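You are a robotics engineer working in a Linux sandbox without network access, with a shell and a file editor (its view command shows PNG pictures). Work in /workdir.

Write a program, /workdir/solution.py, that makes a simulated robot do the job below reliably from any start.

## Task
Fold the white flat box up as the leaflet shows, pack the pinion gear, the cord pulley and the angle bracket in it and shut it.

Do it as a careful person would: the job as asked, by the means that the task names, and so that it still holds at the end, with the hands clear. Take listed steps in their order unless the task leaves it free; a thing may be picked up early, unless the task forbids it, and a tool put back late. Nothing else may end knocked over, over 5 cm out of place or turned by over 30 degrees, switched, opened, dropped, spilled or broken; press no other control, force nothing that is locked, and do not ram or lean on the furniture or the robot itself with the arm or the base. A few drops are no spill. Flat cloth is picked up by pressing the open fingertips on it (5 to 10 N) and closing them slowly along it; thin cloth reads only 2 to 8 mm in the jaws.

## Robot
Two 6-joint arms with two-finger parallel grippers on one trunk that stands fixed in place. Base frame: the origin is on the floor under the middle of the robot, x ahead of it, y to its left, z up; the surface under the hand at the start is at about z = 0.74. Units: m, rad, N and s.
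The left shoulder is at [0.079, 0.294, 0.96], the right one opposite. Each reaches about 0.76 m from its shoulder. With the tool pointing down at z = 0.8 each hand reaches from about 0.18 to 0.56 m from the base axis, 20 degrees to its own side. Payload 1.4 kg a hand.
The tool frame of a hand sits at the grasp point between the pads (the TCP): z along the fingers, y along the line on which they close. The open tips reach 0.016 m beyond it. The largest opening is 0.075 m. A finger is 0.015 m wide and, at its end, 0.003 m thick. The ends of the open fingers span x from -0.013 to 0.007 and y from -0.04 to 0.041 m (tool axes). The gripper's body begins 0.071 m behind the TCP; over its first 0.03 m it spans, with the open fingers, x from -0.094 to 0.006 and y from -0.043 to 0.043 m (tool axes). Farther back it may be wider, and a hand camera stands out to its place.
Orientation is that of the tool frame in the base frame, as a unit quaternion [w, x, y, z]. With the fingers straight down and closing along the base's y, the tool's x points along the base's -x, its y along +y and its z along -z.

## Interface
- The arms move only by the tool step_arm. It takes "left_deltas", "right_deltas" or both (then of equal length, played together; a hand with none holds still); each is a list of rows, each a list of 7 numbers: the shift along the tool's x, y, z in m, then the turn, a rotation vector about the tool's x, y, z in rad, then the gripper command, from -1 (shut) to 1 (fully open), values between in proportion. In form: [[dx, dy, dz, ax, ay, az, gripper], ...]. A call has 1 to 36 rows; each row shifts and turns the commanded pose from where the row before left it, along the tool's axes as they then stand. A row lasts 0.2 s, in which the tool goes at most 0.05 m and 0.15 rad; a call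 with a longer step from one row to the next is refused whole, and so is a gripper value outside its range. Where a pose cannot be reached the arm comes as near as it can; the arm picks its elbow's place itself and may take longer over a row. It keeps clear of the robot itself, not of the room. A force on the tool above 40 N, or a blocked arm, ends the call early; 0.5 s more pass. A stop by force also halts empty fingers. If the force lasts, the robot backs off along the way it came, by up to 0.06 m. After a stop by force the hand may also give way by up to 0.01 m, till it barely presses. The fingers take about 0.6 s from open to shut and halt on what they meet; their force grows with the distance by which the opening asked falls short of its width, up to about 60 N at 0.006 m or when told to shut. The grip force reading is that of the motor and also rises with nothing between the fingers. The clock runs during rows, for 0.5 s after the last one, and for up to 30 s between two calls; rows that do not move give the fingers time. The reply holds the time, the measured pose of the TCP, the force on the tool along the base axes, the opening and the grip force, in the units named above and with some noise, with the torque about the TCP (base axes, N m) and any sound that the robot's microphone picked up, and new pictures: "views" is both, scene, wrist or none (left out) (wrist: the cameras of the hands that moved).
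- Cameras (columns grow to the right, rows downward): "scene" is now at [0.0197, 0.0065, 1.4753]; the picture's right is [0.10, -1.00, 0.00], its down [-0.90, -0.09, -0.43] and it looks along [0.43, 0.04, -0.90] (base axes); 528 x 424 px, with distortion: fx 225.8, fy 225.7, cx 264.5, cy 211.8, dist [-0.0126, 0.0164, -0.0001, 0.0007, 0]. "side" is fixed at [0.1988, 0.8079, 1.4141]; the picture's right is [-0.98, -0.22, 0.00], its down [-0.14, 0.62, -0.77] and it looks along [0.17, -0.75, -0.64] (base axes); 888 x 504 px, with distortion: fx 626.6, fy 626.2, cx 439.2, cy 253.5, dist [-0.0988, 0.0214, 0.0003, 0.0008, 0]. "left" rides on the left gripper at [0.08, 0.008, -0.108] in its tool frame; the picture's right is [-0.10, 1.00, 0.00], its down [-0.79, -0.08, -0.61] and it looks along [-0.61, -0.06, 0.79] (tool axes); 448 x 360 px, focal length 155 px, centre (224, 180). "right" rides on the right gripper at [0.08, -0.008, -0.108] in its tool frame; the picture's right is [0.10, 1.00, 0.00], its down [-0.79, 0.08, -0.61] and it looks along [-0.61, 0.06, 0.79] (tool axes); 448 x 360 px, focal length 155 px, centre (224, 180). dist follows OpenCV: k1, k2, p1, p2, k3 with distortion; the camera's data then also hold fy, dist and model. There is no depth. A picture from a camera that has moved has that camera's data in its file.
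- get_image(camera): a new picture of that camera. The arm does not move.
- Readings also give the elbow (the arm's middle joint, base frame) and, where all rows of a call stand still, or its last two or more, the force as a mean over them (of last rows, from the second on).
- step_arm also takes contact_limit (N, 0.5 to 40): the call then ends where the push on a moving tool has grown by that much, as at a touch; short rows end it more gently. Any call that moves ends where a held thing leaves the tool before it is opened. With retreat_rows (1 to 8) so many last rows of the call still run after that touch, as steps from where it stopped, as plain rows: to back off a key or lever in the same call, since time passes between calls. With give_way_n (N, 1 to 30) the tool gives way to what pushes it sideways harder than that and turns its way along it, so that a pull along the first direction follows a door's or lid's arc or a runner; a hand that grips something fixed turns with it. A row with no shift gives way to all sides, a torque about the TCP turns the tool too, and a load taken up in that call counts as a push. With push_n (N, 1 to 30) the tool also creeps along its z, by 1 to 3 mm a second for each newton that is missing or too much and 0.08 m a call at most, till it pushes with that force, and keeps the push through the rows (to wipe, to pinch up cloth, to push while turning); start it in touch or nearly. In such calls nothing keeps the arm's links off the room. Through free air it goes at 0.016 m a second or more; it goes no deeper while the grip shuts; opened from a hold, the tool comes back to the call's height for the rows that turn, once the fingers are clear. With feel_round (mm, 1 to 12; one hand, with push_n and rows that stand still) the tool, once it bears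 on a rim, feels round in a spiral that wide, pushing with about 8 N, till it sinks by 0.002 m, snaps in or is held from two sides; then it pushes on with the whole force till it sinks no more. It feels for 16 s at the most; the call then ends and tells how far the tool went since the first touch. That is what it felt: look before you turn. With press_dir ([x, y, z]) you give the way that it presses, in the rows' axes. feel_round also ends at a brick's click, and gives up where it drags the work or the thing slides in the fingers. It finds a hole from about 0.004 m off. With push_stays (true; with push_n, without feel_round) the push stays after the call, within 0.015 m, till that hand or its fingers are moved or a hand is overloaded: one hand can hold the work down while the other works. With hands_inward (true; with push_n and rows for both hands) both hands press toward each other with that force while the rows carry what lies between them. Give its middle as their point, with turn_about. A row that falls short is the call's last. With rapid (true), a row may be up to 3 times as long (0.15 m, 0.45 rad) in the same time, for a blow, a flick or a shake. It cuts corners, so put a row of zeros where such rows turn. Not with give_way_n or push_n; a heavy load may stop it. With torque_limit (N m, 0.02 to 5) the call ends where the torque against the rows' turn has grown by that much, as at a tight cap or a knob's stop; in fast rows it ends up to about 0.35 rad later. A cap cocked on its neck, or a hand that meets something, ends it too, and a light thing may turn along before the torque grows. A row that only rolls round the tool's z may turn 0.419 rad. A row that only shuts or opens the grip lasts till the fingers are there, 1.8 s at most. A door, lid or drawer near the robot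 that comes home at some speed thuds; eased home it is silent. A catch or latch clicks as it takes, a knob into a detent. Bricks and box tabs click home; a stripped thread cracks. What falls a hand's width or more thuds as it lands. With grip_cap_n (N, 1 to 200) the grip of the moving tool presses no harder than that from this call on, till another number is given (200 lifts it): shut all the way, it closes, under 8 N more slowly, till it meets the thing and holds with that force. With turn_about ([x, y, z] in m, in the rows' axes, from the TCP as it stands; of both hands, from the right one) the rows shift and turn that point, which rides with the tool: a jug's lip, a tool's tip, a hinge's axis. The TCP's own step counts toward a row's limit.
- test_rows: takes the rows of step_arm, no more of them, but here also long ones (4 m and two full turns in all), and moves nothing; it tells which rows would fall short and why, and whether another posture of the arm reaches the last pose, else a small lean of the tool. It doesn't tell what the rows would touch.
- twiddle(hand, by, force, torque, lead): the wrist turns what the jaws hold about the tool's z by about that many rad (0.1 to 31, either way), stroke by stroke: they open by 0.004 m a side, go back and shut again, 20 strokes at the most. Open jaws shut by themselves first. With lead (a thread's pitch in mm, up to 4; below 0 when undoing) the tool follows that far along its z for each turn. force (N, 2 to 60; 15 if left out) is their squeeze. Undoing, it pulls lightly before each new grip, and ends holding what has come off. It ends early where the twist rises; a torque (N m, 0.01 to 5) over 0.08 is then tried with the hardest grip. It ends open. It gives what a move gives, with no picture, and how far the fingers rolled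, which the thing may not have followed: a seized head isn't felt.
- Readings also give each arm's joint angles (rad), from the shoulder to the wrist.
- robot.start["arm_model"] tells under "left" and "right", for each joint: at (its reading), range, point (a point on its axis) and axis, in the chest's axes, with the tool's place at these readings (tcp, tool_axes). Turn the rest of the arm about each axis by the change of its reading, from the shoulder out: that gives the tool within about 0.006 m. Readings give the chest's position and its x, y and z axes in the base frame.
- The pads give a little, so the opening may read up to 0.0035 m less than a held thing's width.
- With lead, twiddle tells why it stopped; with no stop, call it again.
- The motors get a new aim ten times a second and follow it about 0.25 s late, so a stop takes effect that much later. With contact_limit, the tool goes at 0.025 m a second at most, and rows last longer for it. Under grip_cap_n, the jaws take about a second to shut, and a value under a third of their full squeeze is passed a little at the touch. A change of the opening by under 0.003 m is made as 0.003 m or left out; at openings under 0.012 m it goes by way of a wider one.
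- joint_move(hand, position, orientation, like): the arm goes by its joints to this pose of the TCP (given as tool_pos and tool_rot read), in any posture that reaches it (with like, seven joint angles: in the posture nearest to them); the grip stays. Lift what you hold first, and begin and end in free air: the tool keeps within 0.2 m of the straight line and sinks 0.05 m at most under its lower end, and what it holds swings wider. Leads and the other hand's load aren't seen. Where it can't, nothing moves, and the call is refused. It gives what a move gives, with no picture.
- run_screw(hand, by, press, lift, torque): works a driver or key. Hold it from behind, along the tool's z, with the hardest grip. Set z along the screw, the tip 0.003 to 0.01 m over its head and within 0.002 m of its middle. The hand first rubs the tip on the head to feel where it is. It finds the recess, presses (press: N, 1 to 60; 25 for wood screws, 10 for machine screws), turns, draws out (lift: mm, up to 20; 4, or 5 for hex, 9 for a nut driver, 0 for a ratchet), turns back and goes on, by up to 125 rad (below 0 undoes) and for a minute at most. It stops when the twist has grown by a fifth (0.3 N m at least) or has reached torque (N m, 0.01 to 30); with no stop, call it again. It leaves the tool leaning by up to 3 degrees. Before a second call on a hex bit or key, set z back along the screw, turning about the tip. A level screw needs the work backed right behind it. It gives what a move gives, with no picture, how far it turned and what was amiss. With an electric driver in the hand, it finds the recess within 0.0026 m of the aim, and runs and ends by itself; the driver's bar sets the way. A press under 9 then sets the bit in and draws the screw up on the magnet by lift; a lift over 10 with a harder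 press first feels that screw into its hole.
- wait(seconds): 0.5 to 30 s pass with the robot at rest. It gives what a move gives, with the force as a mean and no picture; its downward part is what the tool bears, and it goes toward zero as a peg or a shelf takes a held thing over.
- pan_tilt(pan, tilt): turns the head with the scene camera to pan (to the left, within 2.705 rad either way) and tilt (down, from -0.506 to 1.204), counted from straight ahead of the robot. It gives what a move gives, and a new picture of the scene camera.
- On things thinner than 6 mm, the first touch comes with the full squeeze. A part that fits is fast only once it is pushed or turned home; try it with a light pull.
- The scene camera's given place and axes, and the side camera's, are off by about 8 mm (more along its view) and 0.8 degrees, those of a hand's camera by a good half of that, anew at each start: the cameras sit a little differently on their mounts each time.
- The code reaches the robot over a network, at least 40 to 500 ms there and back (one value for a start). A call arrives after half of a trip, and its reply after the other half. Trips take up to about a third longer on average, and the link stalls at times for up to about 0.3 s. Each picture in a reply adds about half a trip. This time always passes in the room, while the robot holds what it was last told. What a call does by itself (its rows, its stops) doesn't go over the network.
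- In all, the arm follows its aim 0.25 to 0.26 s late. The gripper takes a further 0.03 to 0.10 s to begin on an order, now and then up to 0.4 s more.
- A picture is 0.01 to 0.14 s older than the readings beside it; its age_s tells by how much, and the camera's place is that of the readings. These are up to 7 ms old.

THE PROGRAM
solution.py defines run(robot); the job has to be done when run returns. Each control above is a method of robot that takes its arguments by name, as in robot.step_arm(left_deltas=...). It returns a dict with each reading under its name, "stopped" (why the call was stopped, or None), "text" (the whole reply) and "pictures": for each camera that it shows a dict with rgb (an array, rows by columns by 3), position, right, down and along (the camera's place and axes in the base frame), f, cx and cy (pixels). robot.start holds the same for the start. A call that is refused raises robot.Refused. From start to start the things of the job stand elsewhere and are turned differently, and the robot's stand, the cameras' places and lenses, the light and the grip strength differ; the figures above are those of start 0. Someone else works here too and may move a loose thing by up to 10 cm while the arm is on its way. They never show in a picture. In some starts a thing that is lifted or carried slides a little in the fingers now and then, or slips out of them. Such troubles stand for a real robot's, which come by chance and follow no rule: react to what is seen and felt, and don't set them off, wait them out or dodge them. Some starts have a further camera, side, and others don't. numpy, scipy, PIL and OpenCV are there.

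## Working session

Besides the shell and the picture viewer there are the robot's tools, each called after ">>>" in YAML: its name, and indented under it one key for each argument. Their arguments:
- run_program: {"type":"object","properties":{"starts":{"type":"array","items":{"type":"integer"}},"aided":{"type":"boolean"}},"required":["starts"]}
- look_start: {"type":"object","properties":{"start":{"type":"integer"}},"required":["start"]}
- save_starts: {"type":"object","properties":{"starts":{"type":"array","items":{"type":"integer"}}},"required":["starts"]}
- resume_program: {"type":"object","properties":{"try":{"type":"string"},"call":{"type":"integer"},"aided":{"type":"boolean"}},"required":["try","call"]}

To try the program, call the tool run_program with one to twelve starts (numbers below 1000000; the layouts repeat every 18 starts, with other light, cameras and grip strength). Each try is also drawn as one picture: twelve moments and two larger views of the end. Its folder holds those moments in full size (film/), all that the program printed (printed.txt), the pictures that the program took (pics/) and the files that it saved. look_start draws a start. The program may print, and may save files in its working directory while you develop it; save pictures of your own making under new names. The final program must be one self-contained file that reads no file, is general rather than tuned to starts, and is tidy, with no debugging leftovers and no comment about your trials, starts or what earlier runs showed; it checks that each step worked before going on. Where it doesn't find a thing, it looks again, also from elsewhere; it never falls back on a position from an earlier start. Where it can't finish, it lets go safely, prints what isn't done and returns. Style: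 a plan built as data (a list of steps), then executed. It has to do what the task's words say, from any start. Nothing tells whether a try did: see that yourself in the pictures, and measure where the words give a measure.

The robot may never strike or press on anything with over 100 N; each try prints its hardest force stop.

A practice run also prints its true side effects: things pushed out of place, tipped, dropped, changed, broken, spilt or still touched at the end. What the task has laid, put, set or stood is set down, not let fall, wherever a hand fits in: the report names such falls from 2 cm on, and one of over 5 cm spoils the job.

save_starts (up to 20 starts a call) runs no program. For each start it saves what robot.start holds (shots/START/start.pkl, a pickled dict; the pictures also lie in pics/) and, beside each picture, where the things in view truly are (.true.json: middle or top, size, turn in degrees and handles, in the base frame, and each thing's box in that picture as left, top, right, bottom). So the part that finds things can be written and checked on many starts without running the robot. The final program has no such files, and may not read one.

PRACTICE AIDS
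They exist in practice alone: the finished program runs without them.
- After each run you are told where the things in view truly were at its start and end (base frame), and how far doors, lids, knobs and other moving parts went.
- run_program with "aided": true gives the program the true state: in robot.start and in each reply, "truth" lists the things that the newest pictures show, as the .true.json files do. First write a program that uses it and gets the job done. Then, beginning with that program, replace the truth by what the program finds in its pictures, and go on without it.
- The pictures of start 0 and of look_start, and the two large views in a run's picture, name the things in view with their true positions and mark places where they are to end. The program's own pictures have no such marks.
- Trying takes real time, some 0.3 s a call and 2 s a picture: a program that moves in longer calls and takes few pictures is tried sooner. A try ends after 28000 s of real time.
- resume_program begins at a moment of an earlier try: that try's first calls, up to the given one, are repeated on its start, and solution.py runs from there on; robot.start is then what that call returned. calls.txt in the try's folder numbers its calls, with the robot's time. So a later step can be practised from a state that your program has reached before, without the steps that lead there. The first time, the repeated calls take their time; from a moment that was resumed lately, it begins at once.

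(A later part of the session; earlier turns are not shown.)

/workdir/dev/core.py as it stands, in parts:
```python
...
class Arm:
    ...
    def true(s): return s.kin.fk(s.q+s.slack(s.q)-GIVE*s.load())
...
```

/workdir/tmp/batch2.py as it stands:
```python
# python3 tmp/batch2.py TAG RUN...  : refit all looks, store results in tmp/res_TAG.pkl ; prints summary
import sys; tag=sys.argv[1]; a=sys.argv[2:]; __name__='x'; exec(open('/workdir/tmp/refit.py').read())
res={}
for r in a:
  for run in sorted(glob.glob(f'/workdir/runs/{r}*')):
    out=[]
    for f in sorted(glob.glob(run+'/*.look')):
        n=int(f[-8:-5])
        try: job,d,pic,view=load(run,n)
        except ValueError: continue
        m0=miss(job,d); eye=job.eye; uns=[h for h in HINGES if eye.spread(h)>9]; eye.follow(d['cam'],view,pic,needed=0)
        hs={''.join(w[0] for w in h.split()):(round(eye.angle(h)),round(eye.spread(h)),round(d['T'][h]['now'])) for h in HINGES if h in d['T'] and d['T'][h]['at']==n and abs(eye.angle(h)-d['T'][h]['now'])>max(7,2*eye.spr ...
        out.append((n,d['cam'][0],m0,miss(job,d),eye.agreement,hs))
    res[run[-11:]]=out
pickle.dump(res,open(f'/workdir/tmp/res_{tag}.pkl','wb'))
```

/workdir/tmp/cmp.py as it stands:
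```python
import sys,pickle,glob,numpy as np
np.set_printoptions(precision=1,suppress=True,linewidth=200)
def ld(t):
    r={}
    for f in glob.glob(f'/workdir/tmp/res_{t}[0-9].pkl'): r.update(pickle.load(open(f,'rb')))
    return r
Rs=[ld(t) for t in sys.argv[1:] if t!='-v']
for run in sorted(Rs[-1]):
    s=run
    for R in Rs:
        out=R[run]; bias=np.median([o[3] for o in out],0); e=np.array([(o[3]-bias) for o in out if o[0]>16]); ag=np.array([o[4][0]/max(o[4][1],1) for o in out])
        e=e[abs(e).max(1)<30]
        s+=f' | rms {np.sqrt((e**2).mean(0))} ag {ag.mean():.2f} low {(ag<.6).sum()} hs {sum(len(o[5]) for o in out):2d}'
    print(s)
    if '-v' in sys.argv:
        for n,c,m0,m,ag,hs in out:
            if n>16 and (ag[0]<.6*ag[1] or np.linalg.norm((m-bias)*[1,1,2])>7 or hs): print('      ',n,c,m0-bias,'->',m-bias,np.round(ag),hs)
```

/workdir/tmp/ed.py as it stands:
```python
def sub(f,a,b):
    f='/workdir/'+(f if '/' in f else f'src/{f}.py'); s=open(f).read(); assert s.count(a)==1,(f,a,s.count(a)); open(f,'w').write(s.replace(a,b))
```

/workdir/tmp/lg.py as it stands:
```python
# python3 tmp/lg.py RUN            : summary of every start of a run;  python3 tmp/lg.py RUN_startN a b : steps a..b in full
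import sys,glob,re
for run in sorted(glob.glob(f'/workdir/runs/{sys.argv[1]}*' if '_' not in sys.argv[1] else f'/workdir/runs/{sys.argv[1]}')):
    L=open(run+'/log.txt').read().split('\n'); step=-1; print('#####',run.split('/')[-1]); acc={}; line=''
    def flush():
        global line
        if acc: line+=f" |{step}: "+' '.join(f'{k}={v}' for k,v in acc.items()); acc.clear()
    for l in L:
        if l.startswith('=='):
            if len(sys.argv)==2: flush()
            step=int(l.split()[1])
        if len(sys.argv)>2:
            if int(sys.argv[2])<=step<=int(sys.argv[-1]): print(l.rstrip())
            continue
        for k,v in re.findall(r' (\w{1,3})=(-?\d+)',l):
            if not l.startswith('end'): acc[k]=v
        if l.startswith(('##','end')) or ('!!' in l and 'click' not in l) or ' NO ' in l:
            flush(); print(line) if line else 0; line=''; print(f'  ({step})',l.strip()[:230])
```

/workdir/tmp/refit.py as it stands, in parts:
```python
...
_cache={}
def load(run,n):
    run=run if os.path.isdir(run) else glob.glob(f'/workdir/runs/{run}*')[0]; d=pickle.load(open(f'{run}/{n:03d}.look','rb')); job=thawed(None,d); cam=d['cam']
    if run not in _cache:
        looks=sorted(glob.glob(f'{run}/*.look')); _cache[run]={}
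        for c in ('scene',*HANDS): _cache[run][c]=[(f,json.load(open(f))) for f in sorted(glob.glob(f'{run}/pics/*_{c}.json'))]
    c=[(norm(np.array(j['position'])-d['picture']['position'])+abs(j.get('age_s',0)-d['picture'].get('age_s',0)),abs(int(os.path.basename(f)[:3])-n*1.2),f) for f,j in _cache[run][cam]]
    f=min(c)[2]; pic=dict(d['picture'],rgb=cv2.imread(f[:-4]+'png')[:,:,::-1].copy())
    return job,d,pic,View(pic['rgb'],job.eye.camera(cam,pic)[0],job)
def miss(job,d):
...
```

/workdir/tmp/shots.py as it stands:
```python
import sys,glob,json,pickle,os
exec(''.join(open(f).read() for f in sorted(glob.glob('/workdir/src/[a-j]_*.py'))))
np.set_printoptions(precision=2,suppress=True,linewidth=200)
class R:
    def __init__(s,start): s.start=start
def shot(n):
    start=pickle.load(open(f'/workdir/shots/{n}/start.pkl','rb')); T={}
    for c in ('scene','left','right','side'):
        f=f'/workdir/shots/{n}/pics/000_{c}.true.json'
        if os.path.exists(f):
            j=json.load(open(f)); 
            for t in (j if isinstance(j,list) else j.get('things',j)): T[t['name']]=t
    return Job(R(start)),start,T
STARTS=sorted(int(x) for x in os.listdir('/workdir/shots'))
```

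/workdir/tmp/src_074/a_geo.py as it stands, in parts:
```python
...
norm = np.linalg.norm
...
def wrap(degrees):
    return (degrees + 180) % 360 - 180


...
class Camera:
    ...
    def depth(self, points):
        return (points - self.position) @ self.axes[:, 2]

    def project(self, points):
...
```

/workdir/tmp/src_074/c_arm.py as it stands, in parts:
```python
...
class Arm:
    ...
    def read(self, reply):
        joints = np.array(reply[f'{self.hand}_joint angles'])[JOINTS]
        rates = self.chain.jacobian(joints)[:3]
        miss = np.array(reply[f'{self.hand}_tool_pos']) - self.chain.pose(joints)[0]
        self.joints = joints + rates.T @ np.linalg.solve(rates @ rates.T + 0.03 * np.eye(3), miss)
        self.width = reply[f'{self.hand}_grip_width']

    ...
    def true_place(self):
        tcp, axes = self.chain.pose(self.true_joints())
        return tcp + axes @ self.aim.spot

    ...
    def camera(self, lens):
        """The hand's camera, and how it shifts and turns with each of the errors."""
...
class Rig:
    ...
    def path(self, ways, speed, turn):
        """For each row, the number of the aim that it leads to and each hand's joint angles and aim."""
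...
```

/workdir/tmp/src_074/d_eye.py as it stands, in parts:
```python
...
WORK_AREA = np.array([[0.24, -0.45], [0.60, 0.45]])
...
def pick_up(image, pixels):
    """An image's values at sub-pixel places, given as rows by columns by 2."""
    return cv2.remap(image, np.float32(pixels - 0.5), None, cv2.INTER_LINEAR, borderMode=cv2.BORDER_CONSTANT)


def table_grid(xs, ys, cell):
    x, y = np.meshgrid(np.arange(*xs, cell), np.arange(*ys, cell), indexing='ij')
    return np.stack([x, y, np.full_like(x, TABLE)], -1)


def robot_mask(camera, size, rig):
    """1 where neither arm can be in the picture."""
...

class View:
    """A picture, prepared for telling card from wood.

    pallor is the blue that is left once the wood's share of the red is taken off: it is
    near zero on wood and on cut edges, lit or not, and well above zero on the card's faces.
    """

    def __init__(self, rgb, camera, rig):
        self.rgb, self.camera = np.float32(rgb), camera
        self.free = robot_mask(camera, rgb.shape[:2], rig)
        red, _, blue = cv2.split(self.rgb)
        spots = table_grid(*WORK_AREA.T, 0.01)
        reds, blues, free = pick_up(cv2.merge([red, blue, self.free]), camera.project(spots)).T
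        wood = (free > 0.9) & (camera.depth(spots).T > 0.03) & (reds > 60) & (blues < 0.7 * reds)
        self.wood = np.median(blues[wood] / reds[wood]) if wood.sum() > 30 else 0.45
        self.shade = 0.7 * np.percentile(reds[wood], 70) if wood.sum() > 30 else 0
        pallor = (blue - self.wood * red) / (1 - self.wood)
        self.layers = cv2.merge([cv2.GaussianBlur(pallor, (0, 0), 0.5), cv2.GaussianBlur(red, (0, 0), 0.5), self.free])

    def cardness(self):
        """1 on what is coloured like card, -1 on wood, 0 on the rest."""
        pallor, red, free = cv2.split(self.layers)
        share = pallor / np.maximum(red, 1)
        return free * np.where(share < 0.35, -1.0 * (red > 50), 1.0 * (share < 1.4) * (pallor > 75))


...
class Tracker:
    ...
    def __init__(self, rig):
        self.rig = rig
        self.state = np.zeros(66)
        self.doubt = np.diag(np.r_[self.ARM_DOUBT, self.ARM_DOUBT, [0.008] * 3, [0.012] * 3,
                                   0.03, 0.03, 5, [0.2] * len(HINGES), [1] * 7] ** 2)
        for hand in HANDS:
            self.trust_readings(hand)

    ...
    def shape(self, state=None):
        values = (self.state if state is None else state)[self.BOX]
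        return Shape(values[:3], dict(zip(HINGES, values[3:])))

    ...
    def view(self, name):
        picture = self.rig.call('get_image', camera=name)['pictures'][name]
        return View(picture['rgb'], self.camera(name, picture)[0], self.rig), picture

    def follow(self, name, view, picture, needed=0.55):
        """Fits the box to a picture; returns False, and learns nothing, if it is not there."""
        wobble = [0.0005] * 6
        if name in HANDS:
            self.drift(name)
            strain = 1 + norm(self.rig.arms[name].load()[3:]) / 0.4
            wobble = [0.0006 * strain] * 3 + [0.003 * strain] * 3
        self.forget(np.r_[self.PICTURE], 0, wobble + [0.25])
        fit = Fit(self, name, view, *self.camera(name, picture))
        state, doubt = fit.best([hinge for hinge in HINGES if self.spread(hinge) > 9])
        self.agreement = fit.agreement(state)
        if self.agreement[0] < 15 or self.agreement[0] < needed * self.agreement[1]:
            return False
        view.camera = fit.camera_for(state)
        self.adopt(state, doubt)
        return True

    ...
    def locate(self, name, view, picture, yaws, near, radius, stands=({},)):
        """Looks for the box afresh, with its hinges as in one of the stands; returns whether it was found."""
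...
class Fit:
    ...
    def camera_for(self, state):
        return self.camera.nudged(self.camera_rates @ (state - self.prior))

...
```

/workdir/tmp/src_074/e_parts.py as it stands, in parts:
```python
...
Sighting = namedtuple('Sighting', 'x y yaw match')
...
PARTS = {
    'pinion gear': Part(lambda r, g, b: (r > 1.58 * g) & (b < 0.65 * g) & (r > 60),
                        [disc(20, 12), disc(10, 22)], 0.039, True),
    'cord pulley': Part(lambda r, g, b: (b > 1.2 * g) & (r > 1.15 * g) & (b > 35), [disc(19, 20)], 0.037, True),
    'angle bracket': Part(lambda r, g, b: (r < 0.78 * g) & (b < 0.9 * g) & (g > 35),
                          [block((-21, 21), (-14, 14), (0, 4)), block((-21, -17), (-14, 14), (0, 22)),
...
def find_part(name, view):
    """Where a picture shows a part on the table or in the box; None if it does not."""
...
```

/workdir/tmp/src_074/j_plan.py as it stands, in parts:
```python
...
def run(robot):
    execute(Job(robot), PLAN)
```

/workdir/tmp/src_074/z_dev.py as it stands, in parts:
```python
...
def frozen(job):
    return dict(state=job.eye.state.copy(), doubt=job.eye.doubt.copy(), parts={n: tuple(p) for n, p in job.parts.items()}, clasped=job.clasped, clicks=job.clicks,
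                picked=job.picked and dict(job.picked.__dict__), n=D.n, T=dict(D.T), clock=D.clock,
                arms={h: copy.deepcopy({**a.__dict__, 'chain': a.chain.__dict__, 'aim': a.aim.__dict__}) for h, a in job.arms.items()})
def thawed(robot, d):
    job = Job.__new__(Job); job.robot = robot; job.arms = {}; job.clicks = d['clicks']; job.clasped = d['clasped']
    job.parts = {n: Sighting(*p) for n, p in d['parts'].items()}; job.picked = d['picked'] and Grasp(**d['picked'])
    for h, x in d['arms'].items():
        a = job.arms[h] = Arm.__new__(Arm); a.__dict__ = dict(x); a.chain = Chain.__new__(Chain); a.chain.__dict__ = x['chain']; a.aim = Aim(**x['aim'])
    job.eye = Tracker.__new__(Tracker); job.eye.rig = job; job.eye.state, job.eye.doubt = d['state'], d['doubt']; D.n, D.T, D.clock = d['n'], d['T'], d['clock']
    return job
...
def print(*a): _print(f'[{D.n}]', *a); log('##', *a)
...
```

```bash
cd /workdir; cat > tmp/findall.py <<'EOF'
exec(open('/workdir/tmp/shots.py').read())
k=int(sys.argv[1]); out=[]
for n in STARTS[k::2]:
    job,start,T=shot(n); b=T['white flat box']; s=f'{n}'
    for c in ('scene','left','right'):
        pic=start['pictures'][c]; view=View(pic['rgb'],job.eye.camera(c,pic)[0],job)
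        if c=='scene':
            ok=job.eye.locate(c,view,pic,range(-180,180,6),(.37,0),.24); e=(job.eye.pose-[*b['centre'][:2],b['yaw']])*[1e3,1e3,1]
            if not ok or norm(e[:2])>30 or abs(wrap(e[2]))>5: print(n,'box',ok,e,job.eye.agreement)
        for name in PARTS:
            seen=find_part(name,view); t=T.get(name)
            if not t: continue
            p=np.array(t['centre']); px=view.camera.project(p[None])[0]
            vis=view.camera.depth(p)>.03 and pick_up(cv2.erode(view.free,np.ones((15,15))),px[None,None])[0,0]>.9
            out.append((n,c,name,vis,seen and seen.match,seen and math.hypot(seen.x-p[0],seen.y-p[1])))
for name in PARTS:
    o=[x for x in out if x[2]==name]
    print(name,'visible',sum(x[3] for x in o),'missed',[(x[0],x[1][0]) for x in o if x[3] and not x[4]],'wrong',[(x[0],x[1][0],round(x[4],2)) for x in o if x[4] and x[5]>.035],
          'match',np.percentile([x[4] for x in o if x[3] and x[4]],[0,10,50]))
EOF
export OMP_NUM_THREADS=1 OPENBLAS_NUM_THREADS=1; (python3 tmp/findall.py 0 > tmp/f0.txt & python3 tmp/findall.py 1 > tmp/f1.txt; wait); cat tmp/f0.txt tmp/f1.txt
python3 - <<'EOF'
import sys; sys.path.insert(0,'/workdir/tmp')
from ed import sub
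sub('d_eye','''    pallor is the blue that is left once the wood's share of the red is taken off: it is
    near zero on wood and on cut edges, lit or not, and well above zero on the card's faces.
    """

    def __init__(self, rgb, camera, rig):
        self.rgb, self.camera = np.float32(rgb), camera
        self.free = robot_mask(camera, rgb.shape[:2], rig)
        red, _, blue = cv2.split(self.rgb)
        spots = table_grid(*WORK_AREA.T, 0.01)
        reds, blues, free = pick_up(cv2.merge([red, blue, self.free]), camera.project(spots)).T
        wood = (free > 0.9) & (camera.depth(spots).T > 0.03) & (reds > 60) & (blues < 0.7 * reds)
        self.wood = np.median(blues[wood] / reds[wood]) if wood.sum() > 30 else 0.45
        self.shade = 0.7 * np.percentile(reds[wood], 70) if wood.sum() > 30 else 0
''','''    The camera's colour cast is taken out, going by the palest spots on the table if it is not
    known yet. pallor is the blue that is left once the wood's share of the red is taken off:
    it is near zero on wood and on cut edges, lit or not, and well above zero on the card's faces.
    """

    def __init__(self, rgb, camera, rig, cast=None):
        self.camera, self.free = camera, robot_mask(camera, rgb.shape[:2], rig)
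        spots = table_grid(*WORK_AREA.T, 0.01)
        pixels = camera.project(spots)
        colours = pick_up(np.float32(rgb), pixels)[(pick_up(self.free, pixels) > 0.9) & (camera.depth(spots) > 0.03)]
        self.cast = colour_cast(colours) if cast is None else cast
        self.rgb = np.float32(rgb / self.cast)
        red, _, blue = cv2.split(self.rgb)
        reds, _, blues = (colours / self.cast).T
        wood = (reds > 60) & (blues < 0.76 * reds)
        self.wood = float(np.median(blues[wood] / reds[wood])) if wood.sum() > 30 else 0.55
        self.shade = 0.7 * np.percentile(reds[wood], 70) if wood.sum() > 30 else 0
''')
sub('d_eye','''class View:''','''def colour_cast(colours):
    """The tint of the palest among some colours, if they can be white card."""
    if len(colours) > 100:
        white = np.median(colours[colours.min(1) >= np.percentile(colours.min(1), 93)], axis=0) + 1
        if 0.76 < white[2] / white[0] < 1.25:
            return white / white[1]
    return np.ones(3)


class View:''')
sub('d_eye','''        self.rig = rig
        self.state = np.zeros(66)''','''        self.rig, self.casts = rig, {}
        self.state = np.zeros(66)''')
sub('d_eye','''self.camera(name, picture)[0], self.rig), picture''','''self.camera(name, picture)[0], self.rig, self.casts.get(name)), picture''')
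sub('d_eye','''        view.camera = fit.camera_for(state)
''','''        view.camera = fit.camera_for(state)
        self.casts.setdefault(name, view.cast)
''')
sub('z_dev',"return dict(state=job.eye.state.copy(),","return dict(casts=dict(job.eye.casts), state=job.eye.state.copy(),")
sub('z_dev',"job.eye.rig = job;","job.eye.rig = job; job.eye.casts = dict(d.get('casts', {}));")
s=open('/workdir/tmp/refit.py').read()
s=s.replace("    return job,d,pic,View(pic['rgb'],job.eye.camera(cam,pic)[0],job)","""    if cam not in job.eye.casts:
        if ('cast',cam) not in _cache[run]:
            _cache[run]['cast',cam]=None
            first=next(int(f[-8:-5]) for f in sorted(glob.glob(f'{run}/*.look')) if pickle.load(open(f,'rb'))['cam']==cam)
            _cache[run]['cast',cam]=load(run,first)[3].cast
        if _cache[run]['cast',cam] is not None: job.eye.casts[cam]=_cache[run]['cast',cam]
    return job,d,pic,View(pic['rgb'],job.eye.camera(cam,pic)[0],job,job.eye.casts.get(cam))""")
open('/workdir/tmp/refit.py','w').write(s)
EOF
cat > tmp/b2.sh <<'EOF'
export OMP_NUM_THREADS=1 OPENBLAS_NUM_THREADS=1
python3 /workdir/tmp/batch2.py ${1}0 074_start1 074_start2[2-7] & python3 /workdir/tmp/batch2.py ${1}1 074_start2[89] 074_start3 ; wait
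EOF
echo ---; (python3 tmp/findall.py 0 > tmp/f0.txt & python3 tmp/findall.py 1 > tmp/f1.txt; wait); cat tmp/f0.txt tmp/f1.txt; sh tmp/b2.sh wb; python3 tmp/cmp.py old wb
```

```text
pinion gear visible 63 missed [] wrong [(0, 'r', np.float64(0.84)), (16, 'r', np.float64(0.74)), (106, 'r', np.float64(0.91)), (124, 'r', np.float64(0.84)), (126, 'r', np.float64(0.94))] match [0.7 0.8 0.9]
cord pulley visible 72 missed [] wrong [(2, 'l', np.float64(0.88)), (8, 'l', np.float64(0.9)), (100, 'l', np.float64(0.97)), (110, 'r', np.float64(0.93)), (112, 'l', np.float64(0.94)), (116, 'l', np.float64(0.91)), (118, 'l', np.float64(0.94)), (128, 'l', np.float64(0.88)), (134, 'l', np.float64(0.94)), (136, 'l', np.float64(0.97))] match [0.67 0.77 0.89]
angle bracket visible 75 missed [] wrong [(8, 'l', np.float64(0.92)), (10, 'l', np.float64(0.84)), (100, 'l', np.float64(0.9)), (108, 'l', np.float64(0.91)), (110, 'r', np.float64(0.92)), (116, 'l', np.float64(0.87)), (118, 'l', np.float64(0.81)), (128, 'r', np.float64(0.92)), (134, 'l', np.float64(0.9)), (136, 'l', np.float64(0.86))] match [0.71 0.78 0.86]
pinion gear visible 62 missed [] wrong [(7, 'r', np.float64(0.91)), (13, 'r', np.float64(0.92)), (17, 'r', np.float64(0.92)), (103, 'r', np.float64(0.89)), (107, 'r', np.float64(0.93)), (121, 'r', np.float64(0.92)), (125, 'r', np.float64(0.89)), (139, 'r', np.float64(0.86))] match [0.44 0.82 0.91]
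cord pulley visible 54 missed [] wrong [(7, 'l', np.float64(0.92)), (115, 'l', np.float64(0.91)), (133, 'l', np.float64(0.94)), (135, 'l', np.float64(0.7))] match [0.66 0.73 0.87]
angle bracket visible 78 missed [] wrong [(7, 'l', np.float64(0.92)), (107, 'l', np.float64(0.7)), (117, 'l', np.float64(0.71)), (125, 'l', np.float64(0.64)), (135, 'l', np.float64(0.74))] match [0.64 0.74 0.88]
---
pinion gear visible 63 missed [] wrong [(0, 'r', np.float64(0.89)), (16, 'r', np.float64(0.77)), (106, 'r', np.float64(0.83)), (124, 'r', np.float64(0.82)), (126, 'r', np.float64(0.94))] match [0.59 0.77 0.88]
cord pulley visible 72 missed [] wrong [(2, 'l', np.float64(0.94)), (8, 'l', np.float64(0.95)), (100, 'l', np.float64(0.96)), (110, 'r', np.float64(0.96)), (112, 'l', np.float64(0.96)), (116, 'l', np.float64(0.91)), (118, 'l', np.float64(0.97)), (128, 'l', np.float64(0.92)), (134, 'l', np.float64(0.97)), (136, 'l', np.float64(0.94))] match [0.78 0.82 0.92]
angle bracket visible 75 missed [] wrong [(8, 'l', np.float64(0.92)), (10, 'l', np.float64(0.86)), (100, 'l', np.float64(0.91)), (108, 'l', np.float64(0.93)), (110, 'r', np.float64(0.92)), (116, 'l', np.float64(0.87)), (118, 'l', np.float64(0.85)), (128, 'r', np.float64(0.92)), (134, 'l', np.float64(0.9)), (136, 'l', np.float64(0.88))] match [0.74 0.79 0.87]
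pinion gear visible 62 missed [] wrong [(7, 'r', np.float64(0.9)), (13, 'r', np.float64(0.92)), (17, 'r', np.float64(0.9)), (103, 'r', np.float64(0.9)), (107, 'r', np.float64(0.94)), (121, 'r', np.float64(0.9)), (125, 'r', np.float64(0.9)), (139, 'r', np.float64(0.88))] match [0.4  0.83 0.89]
cord pulley visible 54 missed [] wrong [(7, 'l', np.float64(0.95)), (115, 'l', np.float64(0.96)), (133, 'l', np.float64(0.93)), (135, 'l', np.float64(0.77))] match [0.66 0.78 0.89]
angle bracket visible 78 missed [] wrong [(7, 'l', np.float64(0.92)), (107, 'l', np.float64(0.7)), (117, 'l', np.float64(0.71)), (125, 'l', np.float64(0.64)), (135, 'l', np.float64(0.75))] match [0.64 0.75 0.88]
074_start19 | rms [1.8 1.8 0.5] ag 0.93 low 0 hs  1 | rms [1.8 1.8 0.5] ag 0.94 low 0 hs  1
074_start22 | rms [1.5 1.3 0.4] ag 0.91 low 1 hs  0 | rms [1.5 1.3 0.4] ag 0.91 low 1 hs  0
074_start23 | rms [1.3 1.8 0.4] ag 0.91 low 1 hs  0 | rms [1.2 1.8 0.4] ag 0.92 low 1 hs  0
074_start24 | rms [1.4 1.7 0.4] ag 0.91 low 3 hs  5 | rms [1.4 1.7 0.4] ag 0.91 low 3 hs  5
074_start25 | rms [1.9 2.4 0.5] ag 0.88 low 3 hs  4 | rms [2.1 2.3 0.5] ag 0.90 low 2 hs  4
074_start27 | rms [1.6 2.1 0.4] ag 0.83 low 10 hs 12 | rms [1.4 2.1 0.4] ag 0.92 low 2 hs 11
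074_start28 | rms [6.5 2.2 1.5] ag 0.79 low 5 hs  0 | rms [6.6 2.2 1.5] ag 0.95 low 0 hs  0
074_start29 | rms [2.5 2.7 0.6] ag 0.88 low 1 hs 15 | rms [2.6 2.4 0.6] ag 0.90 low 1 hs  6
074_start32 | rms [1.2 1.6 0.5] ag 0.85 low 7 hs 12 | rms [1.2 1.5 0.5] ag 0.93 low 0 hs 12
074_start33 | rms [1.3 2.2 0.4] ag 0.93 low 0 hs  0 | rms [1.2 2.1 0.4] ag 0.94 low 0 hs  0
074_start34 | rms [2.  2.7 0.5] ag 0.91 low 1 hs  4 | rms [2.1 2.6 0.5] ag 0.91 low 0 hs  3
074_start35 | rms [1.7 2.  0.5] ag 0.86 low 1 hs  0 | rms [1.7 2.  0.5] ag 0.86 low 1 hs  0
```

```bash
cd /workdir; cat > tmp/gear.py <<'EOF'
exec(open('/workdir/tmp/shots.py').read())
views=[]
for n in STARTS:
    job,start,T=shot(n)
    for c in ('scene','left','right'):
        pic=start['pictures'][c]; view=View(pic['rgb'],job.eye.camera(c,pic)[0],job); t=T.get('pinion gear')
        if not t: continue
        p=np.array(t['centre']); px=view.camera.project(p[None])[0]
        if view.camera.depth(p)>.03 and pick_up(cv2.erode(view.free,np.ones((15,15))),px[None,None])[0,0]>.9: views.append((n,c,view))
for a,bb in ((1.58,.65),(1.52,.65),(1.52,.7),(1.58,.7),(1.58,.75),(1.46,.7),(1.65,.75)):
    PARTS['pinion gear']=PARTS['pinion gear']._replace(coloured=lambda r,g,b:(r>a*g)&(b<bb*g)&(r>60))
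    m=np.array([(find_part('pinion gear',v) or Sighting(0,0,0,0)).match for _,_,v in views])
    print(a,bb,np.percentile(m,[0,5,10,50]).round(2).tolist(),[views[i][:2] for i in np.argsort(m)[:3]])
EOF
python3 tmp/gear.py; python3 tmp/cmp.py wb -v | cut -c1-150
```

```text
1.58 0.65 [0.4, 0.74, 0.79, 0.89] [(101, 'left'), (108, 'left'), (4, 'left')]
1.52 0.65 [0.4, 0.77, 0.82, 0.91] [(101, 'left'), (108, 'left'), (4, 'left')]
1.52 0.7 [0.61, 0.82, 0.86, 0.92] [(101, 'left'), (4, 'left'), (139, 'left')]
1.58 0.7 [0.6, 0.78, 0.82, 0.89] [(101, 'left'), (119, 'scene'), (139, 'left')]
1.58 0.75 [0.65, 0.79, 0.82, 0.89] [(101, 'left'), (119, 'scene'), (139, 'left')]
1.46 0.7 [0.61, 0.84, 0.87, 0.94] [(101, 'left'), (4, 'left'), (108, 'left')]
1.65 0.75 [0.56, 0.71, 0.75, 0.85] [(101, 'left'), (119, 'scene'), (139, 'left')]
074_start19 | rms [1.8 1.8 0.5] ag 0.94 low 0 hs  1
       193 r [4.2 4.1 0.4] -> [3.5 2.7 0.3] [ 95. 107.] {'fw': (20, 4, 30)}
074_start22 | rms [1.5 1.3 0.4] ag 0.91 low 1 hs  0
       287 s [-4.  -0.5 -0. ] -> [-1.  -1.7  0.8] [20. 62.] {}
074_start23 | rms [1.2 1.8 0.4] ag 0.92 low 1 hs  0
       149 l [-0.3 -0.2 -0.3] -> [-2.7 -0.3 -0.4] [44. 78.] {}
074_start24 | rms [1.4 1.7 0.4] ag 0.91 low 3 hs  5
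       256 l [ 0.  -1.1 -0.1] -> [-2.  -3.   0.1] [51. 88.] {}
       290 r [ 5.  76.3  7. ] -> [ 5.5 75.6 -0.8] [22. 95.] {'bw': (90, 2, 61), 'l': (131, 4, 8)}
       291 s [ 5.  76.3  7. ] -> [ 5.  76.3  7. ] [13. 48.] {'bw': (90, 3, 61), 'l': (131, 4, 8)}
       296 s [-19.    1.3 -22. ] -> [-1.2 -1.8 -0.1] [94. 96.] {'lf': (40, 2, 54)}
074_start25 | rms [2.1 2.3 0.5] ag 0.90 low 2 hs  4
       186 r [2.2 2.1 0.3] -> [ 0.3 11.  -0.5] [82. 95.] {}
       295 r [ 6.5 61.3  4.9] -> [ 6.5 61.3  4.9] [ 5. 75.] {'bw': (90, 2, 66), 'l': (139, 4, 9)}
       296 s [ 6.5 61.3  4.9] -> [ 6.5 61.3  4.9] [ 6. 39.] {'bw': (90, 3, 66), 'l': (139, 4, 9)}
074_start27 | rms [1.4 2.1 0.4] ag 0.92 low 2 hs 11
       89 l [-0.8  2.1  0.2] -> [0.1 0.9 0.3] [ 90. 106.] {'ls': (-11, 2, 34)}
       99 l [-2.1  0.7 -0.5] -> [-2.4 -1.9 -0.5] [31. 64.] {}
       104 l [-0.9 -0.3 -0.6] -> [0.4 0.6 0. ] [39. 58.] {'lbe': (-10, 10, -34), 'lfe': (-1, 1, -34)}
       137 l [-0.2  2.1 -0. ] -> [-1.6 -1.8 -0.2] [78. 85.] {'lfe': (-1, 1, -34)}
       143 l [-0.3  0.5 -0.5] -> [ 1.1  0.1 -0.3] [126. 135.] {'lfe': (-1, 1, -34)}
       145 l [ 1.3  0.1 -0.3] -> [ 0.  -0.6 -0.3] [55. 58.] {'lfe': (-1, 1, -34)}
       146 s [ 1.3  0.1 -0.3] -> [0.2 0.8 0. ] [60. 61.] {'lfe': (-1, 1, -34)}
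       276 s [0.1 1.6 0.2] -> [0.1 1.6 0.2] [12. 60.] {}
       312 l [-0.7 -4.  -0.8] -> [-1.3 -5.7 -0.6] [83. 84.] {'llw': (106, 2, 92)}
       313 s [-0.7 -4.  -0.8] -> [ 0.5 -3.6 -0.9] [33. 37.] {'llw': (107, 2, 92)}
       332 l [ 1.3 -4.5 -0.2] -> [ 0.  -5.5 -0.4] [70. 74.] {'llw': (77, 3, 92)}
       333 s [ 1.3 -4.5 -0.2] -> [ 0.2 -2.6  0.1] [28. 30.] {'llw': (76, 3, 92)}
074_start28 | rms [6.6 2.2 1.5] ag 0.95 low 0 hs  0
       20 s [12.1 -0.6  1.6] -> [ 6.3 -4.6 -0.3] [83. 84.] {}
       22 l [24.1 -6.9 20.5] -> [19.3 -0.1  4.7] [70. 86.] {}
       39 s [12.7 -2.9  1.7] -> [ 7.  -5.7 -0.3] [83. 84.] {}
       41 l [24.1 -6.9 20.5] -> [18.3 -1.   4.1] [76. 87.] {}
074_start29 | rms [2.6 2.4 0.6] ag 0.90 low 1 hs  6
       119 l [0.2 0.3 0. ] -> [10.6 -0.4 -1.7] [81. 90.] {}
       279 s [ 2.8 -2.5  0.5] -> [ 2.8 -2.5  0.5] [ 2. 64.] {}
       298 l [2.4 4.4 0.2] -> [ 5.9  4.8 -0.2] [87. 89.] {}
       321 s [ -9.7 -19.5 -19.7] -> [ 1.3 -2.1 -3. ] [58. 65.] {'bw': (60, 3, 51), 'l': (31, 4, 47)}
       323 r [-0.  -0.1 -1.6] -> [ 0.9  1.5 -0.2] [63. 64.] {'lf': (56, 3, 49)}
       345 s [ -6.7 -19.5 -18.5] -> [ 2.9 -2.9 -0.9] [56. 67.] {'l': (39, 4, 48)}
       347 r [ 0.8 -1.4 -1.4] -> [1.8 0.9 0.5] [77. 82.] {'lf': (60, 5, 49)}
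       351 s [-0.1  2.6  0.5] -> [2.1 2.  0.4] [44. 46.] {'rfe': (83, 1, 90)}
074_start32 | rms [1.2 1.5 0.5] ag 0.93 low 0 hs 12
       301 s [ 0.9 -0.2 -0.4] -> [ 2.7 -0.1 -0.1] [34. 40.] {'lbe': (83, 3, 90)}
       318 r [-2.5 -2.9 -0.2] -> [-0.8 -0.3 -0.7] [100. 111.] {'lf': (54, 4, 42)}
       320 r [ 0.7 -0.1 -0.8] -> [-0.6 -0.  -0.9] [ 99. 109.] {'lf': (54, 4, 42)}
       322 r [-0.3 -0.  -1. ] -> [-0.9  0.3 -0.8] [101. 111.] {'lf': (54, 4, 42)}
       324 r [-0.7  0.5 -0.8] -> [-0.9  0.3 -0.8] [ 98. 110.] {'lf': (54, 4, 42)}
       330 s [ -8.7 -22.2 -19.9] -> [-0.2 -1.4 -1.3] [65. 68.] {'l': (24, 4, 39), 'lf': (59, 5, 44)}
       332 r [ 1.5  1.5 -0.5] -> [-0.4  0.4 -0.5] [81. 84.] {'l': (47, 3, 39), 'lf': (60, 4, 44)}
       342 r [-2.6 -1.7 -0. ] -> [-0.6  0.3 -0.8] [ 98. 109.] {'lf': (54, 4, 44)}
       344 r [ 0.   0.5 -0.9] -> [-0.6  0.4 -0.8] [ 93. 105.] {'lf': (54, 4, 44)}
       346 r [-0.3  0.6 -1. ] -> [-1.1 -0.1 -0.7] [ 96. 107.] {'lf': (54, 4, 44)}
074_start33 | rms [1.2 2.1 0.4] ag 0.94 low 0 hs  0
       180 r [2.  1.7 0.5] -> [ 0.3  7.  -0. ] [ 89. 100.] {}
074_start34 | rms [2.1 2.6 0.5] ag 0.91 low 0 hs  3
       37 r [-2.8 -7.7 -0.2] -> [-1.1 -7.5 -0.3] [106. 109.] {}
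       307 r [-0.8  2.6 -0.9] -> [-0.7  2.3 -0.9] [ 93. 104.] {'fw': (82, 3, 89)}
       313 s [ -3.7 -19.7 -14. ] -> [ 2.8  1.2 -0.5] [63. 65.] {'l': (30, 3, 38)}
       331 r [-1.   2.2 -0.7] -> [-1.1  2.3 -0.6] [ 94. 109.] {'fw': (82, 3, 89)}
074_start35 | rms [1.7 2.  0.5] ag 0.86 low 1 hs  0
       103 l [-0.8  0.8  0. ] -> [ 0.5  1.1 -0.2] [20. 50.] {}
```

```bash
cd /workdir; python3 - <<'EOF'
import sys; sys.path.insert(0,'/workdir/tmp')
from ed import sub
sub('e_parts','(r > 1.58 * g) & (b < 0.65 * g)','(r > 1.53 * g) & (b < 0.71 * g)')
EOF
cat > tmp/multi.py <<'EOF'
# python3 tmp/multi.py 074_start25:186 ...
import sys,subprocess,cv2,numpy as np
ims=[]
for a in sys.argv[1:]:
    r,n=a.split(':'); print(r,subprocess.run(['python3','/workdir/tmp/refit.py',r,n],capture_output=True,text=True).stdout.strip()); ims.append(cv2.resize(cv2.imread('/workdir/tmp/a.png'),(672,540),interpolation=cv2.INTER_AREA))
while len(ims)%2: ims.append(ims[0]*0)
cv2.imwrite('/workdir/tmp/a.png',np.vstack([np.hstack(ims[i:i+2]) for i in range(0,len(ims),2)]))
EOF
python3 tmp/multi.py 074_start25:186 074_start29:119 074_start27:104 074_start27:312 074_start35:103 074_start33:180; python3 tmp/lg.py 074_start29 9 9 | cut -c1-150 | head -40; python3 tmp/lg.py 074_start19 8 8 | cut -c1-150
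```

```text
074_start25 186 right wood 0.52 sd [3.4 3.3 1.2] [ 2.3 11.4  1.7] -> [ 0.5 20.3  0.9] [82. 95.] {'wall top': (50, 3, 56), 'right side': (91, 2, 85)}
074_start29 119 left wood 0.59 sd [8.3 8.2 3.2] [-7.1 10.7  2.5] -> [ 3.4 10.   0.8] [81. 90.] {}
074_start27 104 left wood 0.58 sd [3.3 3.4 1.2] [ 3.1 -4.3 -1.5] -> [ 4.4 -3.3 -0.9] [39. 58.] {'left back ear': (-10, 10, -34), 'left front ear': (-1, 1, -34)}
074_start27 312 left wood 0.60 sd [3.2 3.2 1.3] [ 3.4 -7.9 -1.7] -> [ 2.7 -9.6 -1.5] [83. 84.] {'left lid wing': (106, 2, 92)}
074_start35 103 left wood 0.58 sd [3.9 3.7 1.4] [-0.8 -3.8 -0.7] -> [ 0.5 -3.5 -0.9] [20. 50.] {}
074_start33 180 right wood 0.58 sd [3.4 3.4 1.2] [-5.   2.2 -0.1] -> [-6.7  7.5 -0.7] [ 89. 100.] {'wall top': (55, 3, 60)}
##### 074_start29
== 9 turn the right ears in (call 110, 229 s)
111 take_side r[86 11 63]w32.0 box[362 4]-93
112   see r ok 76/85 d[-1 -8 0] e[-7 11 3] lbe~-6/3(-3)
113 take_side r[86 10 20]w32.0
114 take_side r[86 10 19]w2.2 box[361 6]-93 rs=91
115 carry r[99 16 19]w2.2 box[365 -7]-92
116 carry r[83 13 65]w24.8 rs=87
117   see r ok 78/91 d[0 4 1] e[-7 11 3]
118 hold l[-55 139 71]w0.0
119   see l ok 83/90 d[10 -1 -2] e[3 10 1]
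120 hold l[-56 133 -3]F[1 1 -12]w0.0
      dz l 5.8
121 fold_ear r[96 84 65]w31.0
122   see r ok 90/99 d[-11 1 1] e[-5 11 2]
123 fold_ear r[94 82 19]w31.0
124 fold_ear r[98 83 17]w2.2 rs=79 rbe=-18
125 fold_ear r[76 39 22]w2.2 rbe=145
127 fold_ear r[59 59 63]w22.0 rs=88 rbe=87
128   see r ok 124/128 d[-1 0 1] e[-6 11 2] rbe~85/2(87)
129 fold_ear r[94 -89 65]w41.0
130   see r ok 82/85 d[-1 1 0] e[-7 12 3]
131 fold_ear r[95 -90 17]w41.0
132 fold_ear r[78 -85 21]w2.2 rfe=27 rs=79
133 fold_ear r[75 -33 21]w2.2 rfe=148
135 fold_ear r[58 -61 64]w22.0 rfe=88 rs=88
136   see r ok 102/107 d[-1 -1 -1] e[-8 10 3] rfe~92/2(88)
   !! 137 ['stopped in row 5 (left hand): the force on the tool passed its limit at 40 N (the readings are from after the stop); the commanded pose is
## Could not turn the right ears in: an arm was stopped in row 5 (left hand): the force on the tool passed its limit at 40 N (the readings are from af
140 withdraw r[72 -55 125]w74.9 box[363 -6]-92
141 withdraw l[-73 143 38]w74.9
   !! 142 ['stopped in row 2 (left hand): the force on the tool passed its limit at 40 N (the readings are from after the stop); the commanded pose is
147   see s ok 81/87 d[-2 -1 0] e[-8 10 3] rbe~86/40(87) rfe~87/7(88)
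148 hold l[-55 139 70]w0.0
149   see l ok 83/87 d[7 0 -1] e[-1 10 2] rbe~85/1(87)
150 hold l[-55 138 0]F[1 0 -12]w0.0
      dz l 2.5
##### 074_start19
== 8 stand the left side up (call 81, 173 s)
 82 bite l[-75 -33 38]w60.6 box[346 21]-94
 83   see l ok 120/128 d[-1 4 -1] e[5 -4 -1] rbe~-14/1(-12)
 84 bite l[-76 -33 3]F[-1 1 -19]w60.1
      dz l -0.3
 85 bite l[-76 -34 3]F[0 0 -21]w48.6
 86 bite l[-78 -36 4]F[0 1 -19]w41.3 ls=46
 87 bite l[-75 -33 32]w58.2 ls=19
 88   see l ok 118/120 d[1 1 0] e[5 -1 0] ls~14/4(19)
 89 bite l[-56 -33 38]w75.0
 90   see l ok 113/119 d[1 0 0] e[5 -2 0]
 91 bite l[-56 -34 4]F[0 0 -22]w75.0
      dz l -0.6
 92 bite l[-54 -35 3]F[0 0 -22]w65.0
   !! 93 ['stopped in row 11 (left hand): the force on the tool passed its limit at 40 N (the readings are from after the stop); the commanded pose is
 96 bite l[-45 -28 -9]F[1 1 -12]w9.1 box[348 13]-93 ls=38
 97 bite l[-53 -31 35]w75.0
 98   see l ok 92/99 d[0 -7 1] e[4 -1 -1] ls~39/2(38)
 99 stand_side l[-128 -4 13]w28.0
100 hold r[17 -1 77]w0.0
101   see r ok 105/110 d[-2 0 1] e[2 -1 0]
102 hold r[19 -4 5]F[-1 0 -22]w0.0
      dz r -2.4
103   see l ok 97/110 d[0 -1 0] e[2 -3 0]
104 stand_side l[-64 -5 20]F[4 0 -15]w27.7 r[17 -5 4]F[-3 0 -22]w0.0 ls=142 lbe=-15 lfe=-15
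106 stand_side l[-95 -1 68]w28.0 r[17 -4 4]F[-1 0 -23]w0.0 ls=87 lbe=-13 lfe=-13
107   see l ok 35/44 d[3 0 0] e[5 -3 0] ls~86/2(87) lbe~-10/10(-13) lfe~-14/2(-13)
```

View /workdir/tmp/a.png

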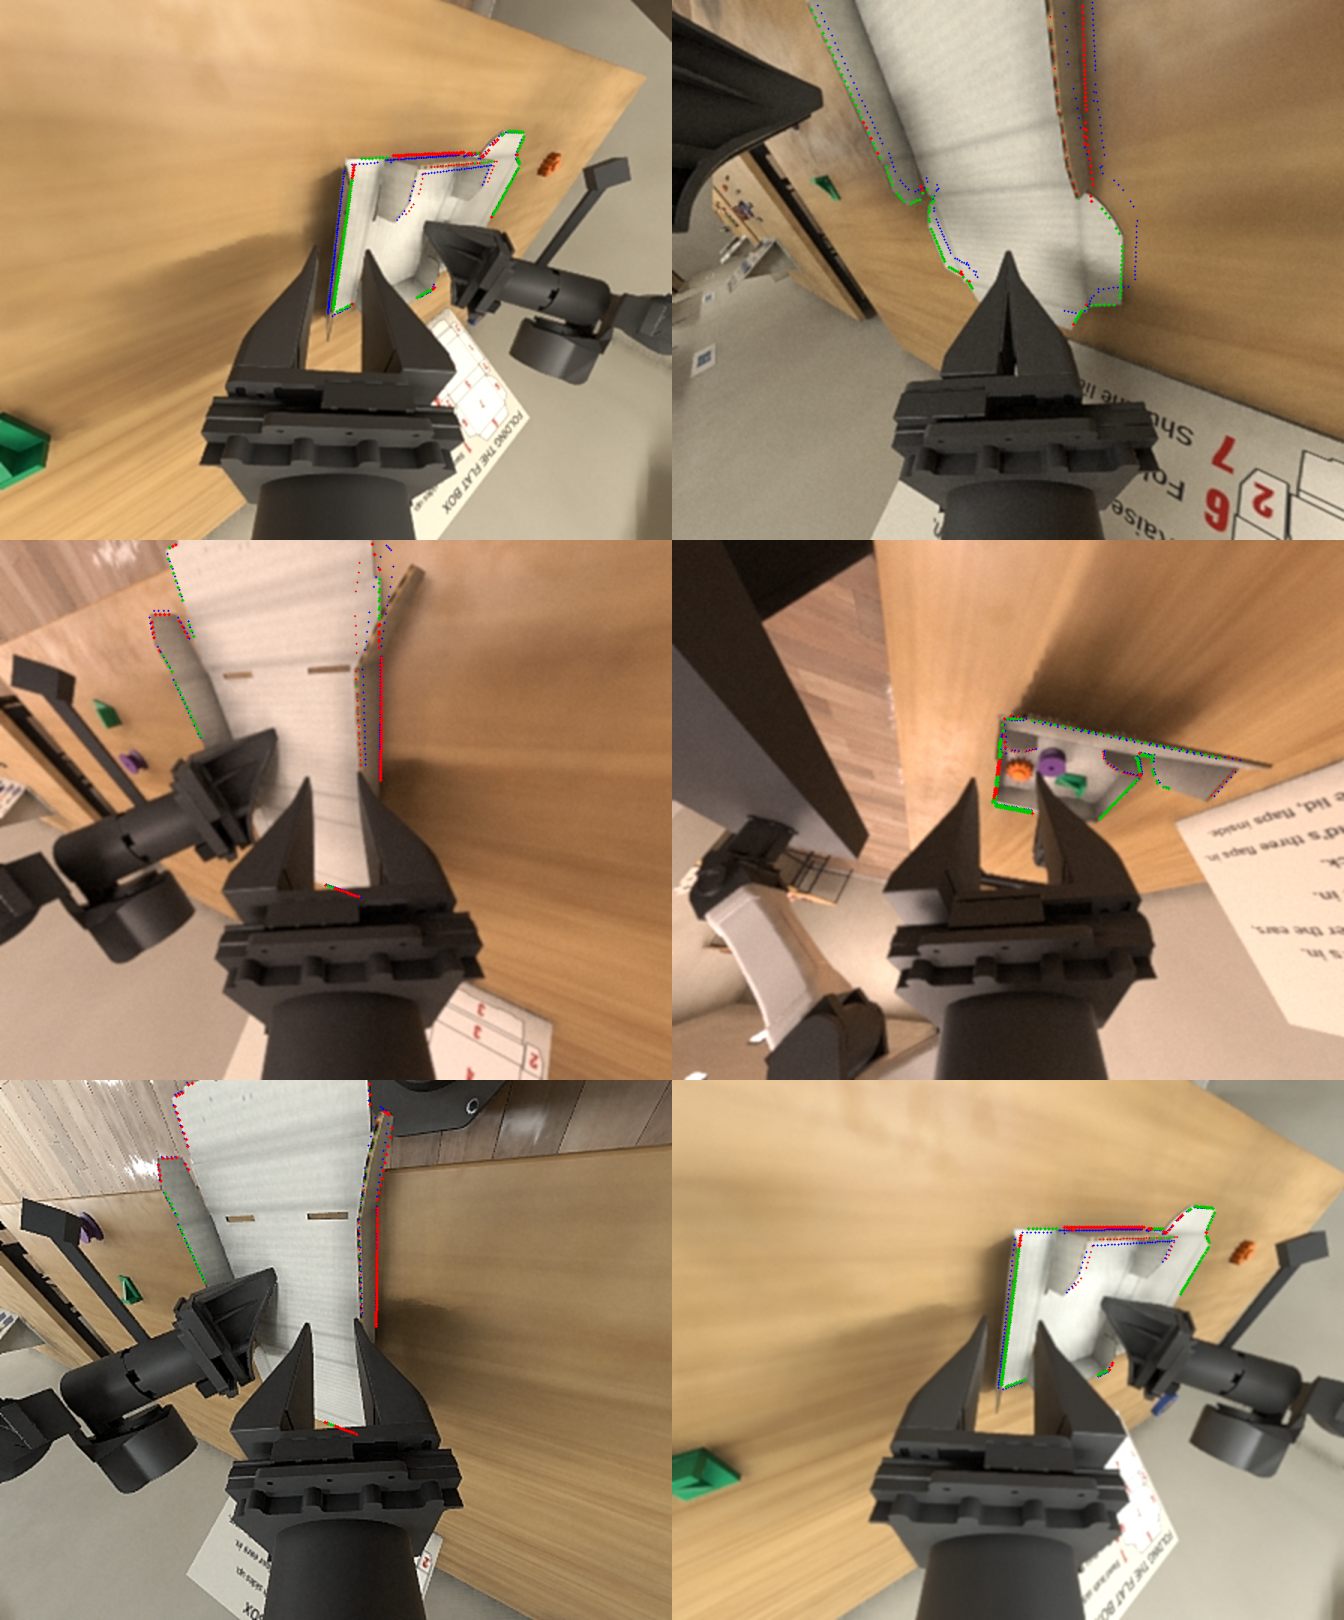

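```bash
cd /workdir; ls runs/074_start29 | grep -v look | tr '\n' ' '; ls runs/074_start29/film; sed -n 136,143p runs/074_start29/calls.txt | cut -c1-400; grep -n "!! 137\|!! 142" runs/074_start29/log.txt; grep -n "137\|142" runs/074_start29/printed.txt | cut -c1-300; python3 - <<'EOF'
import json
for n in (11,101,119,137):
    j=json.load(open(f'/workdir/shots/{n}/pics/000_scene.true.json'))
    print(n,[(t['name'],t.get('centre'),t.get('size'),t.get('yaw')) for t in (j if isinstance(j,list) else j['things']) if 'leaf' in t['name'] or 'sheet' in t['name']])
EOF
```

```text
calls.txt film film.png log.txt m00.state m01.state m02.state m03.state m04.state m05.state m06.state m07.state m08.state m09.state m10.state m11.state m12.state m13.state m14.state m15.state m16.state m17.state m18.state m19.state m20.state m21.state m22.state m23.state pics printed.txt solution.py 00_0s.png
01_27s.png
02_82s.png
03_112s.png
04_184s.png
05_268s.png
06_425s.png
07_574s.png
08_605s.png
09_671s.png
10_764s.png
11_805s.png
136 297.8 s get_image
137 299.6 s step_arm
138 300.5 s joint_move
139 301.4 s joint_move
140 303.5 s step_arm
141 305.4 s step_arm
142 306.3 s step_arm
143 307.2 s joint_move
135:   !! 137 ['stopped in row 5 (left hand): the force on the tool passed its limit at 40 N (the readings are from after the stop); the commanded pose is now the mea']
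139:   !! 142 ['stopped in row 2 (left hand): the force on the tool passed its limit at 40 N (the readings are from after the stop); the commanded pose is now the mea']
11 []
101 []
119 []
137 []
```

```bash
cd /workdir; python3 - <<'EOF'
import sys; __name__='x'; exec(open('/workdir/tmp/refit.py').read())
ims=[]
for n in (136,147,149):
    job,d,pic,view=load('074_start29',n); ims.append(cv2.resize(pic['rgb'],(600,482)))
    for h,a in job.arms.items(): print(n,h,a.true_place()*1e3,np.degrees(a.joints),np.degrees(a.errors[:6]))
cv2.imwrite('/workdir/tmp/a.png',np.hstack(ims)[:,:,::-1])
EOF
cat runs/074_start29/printed.txt | cut -c1-300 | head -8
```

```text
136 left [503.9  54.8 741.3] [19.  81.3 30.1 60.7 55.   6. ] [-2.4 -0.  -0.7  5.3  0.3 -0.2]
136 right [297.7 -53.9 803.8] [ 44.3  24.8 111.4  38.7  81.2 -42.2] [ 2.7 -1.8  1.3 -3.3  1.1 -1.1]
147 left [300.2 290.  931.3] [  4.6   2.7 108.8  62.4  89.9   2.2] [-2.4 -0.  -0.7  5.3  0.3 -0.2]
147 right [ 298.5 -290.2  929.3] [ -0.6   4.4 107.7  71.2  89.    3.3] [ 2.7 -1.8  1.3 -3.3  1.1 -1.1]
149 left [492.8  57.7 810.2] [19.  65.1 46.1 58.1 54.7  8. ] [-2.4 -0.  -0.7  5.3  0.3 -0.2]
149 right [ 298.4 -290.5  929.2] [ -0.7   4.4 107.7  71.2  89.    3.3] [ 2.7 -1.8  1.3 -3.3  1.1 -1.1]
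[139] Could not turn the right ears in: an arm was stopped in row 5 (left hand): the force on the tool passed its limit at 40 N (the readings are from after the stop); the commanded pose is now the measured one
[316] Could not shut the lid: the flap does not go in
[340] Could not shut the lid: the lid does not stay just over the front
[364] Could not shut the lid: the lid does not stay just over the front
[364] Not done: shut the lid.
```

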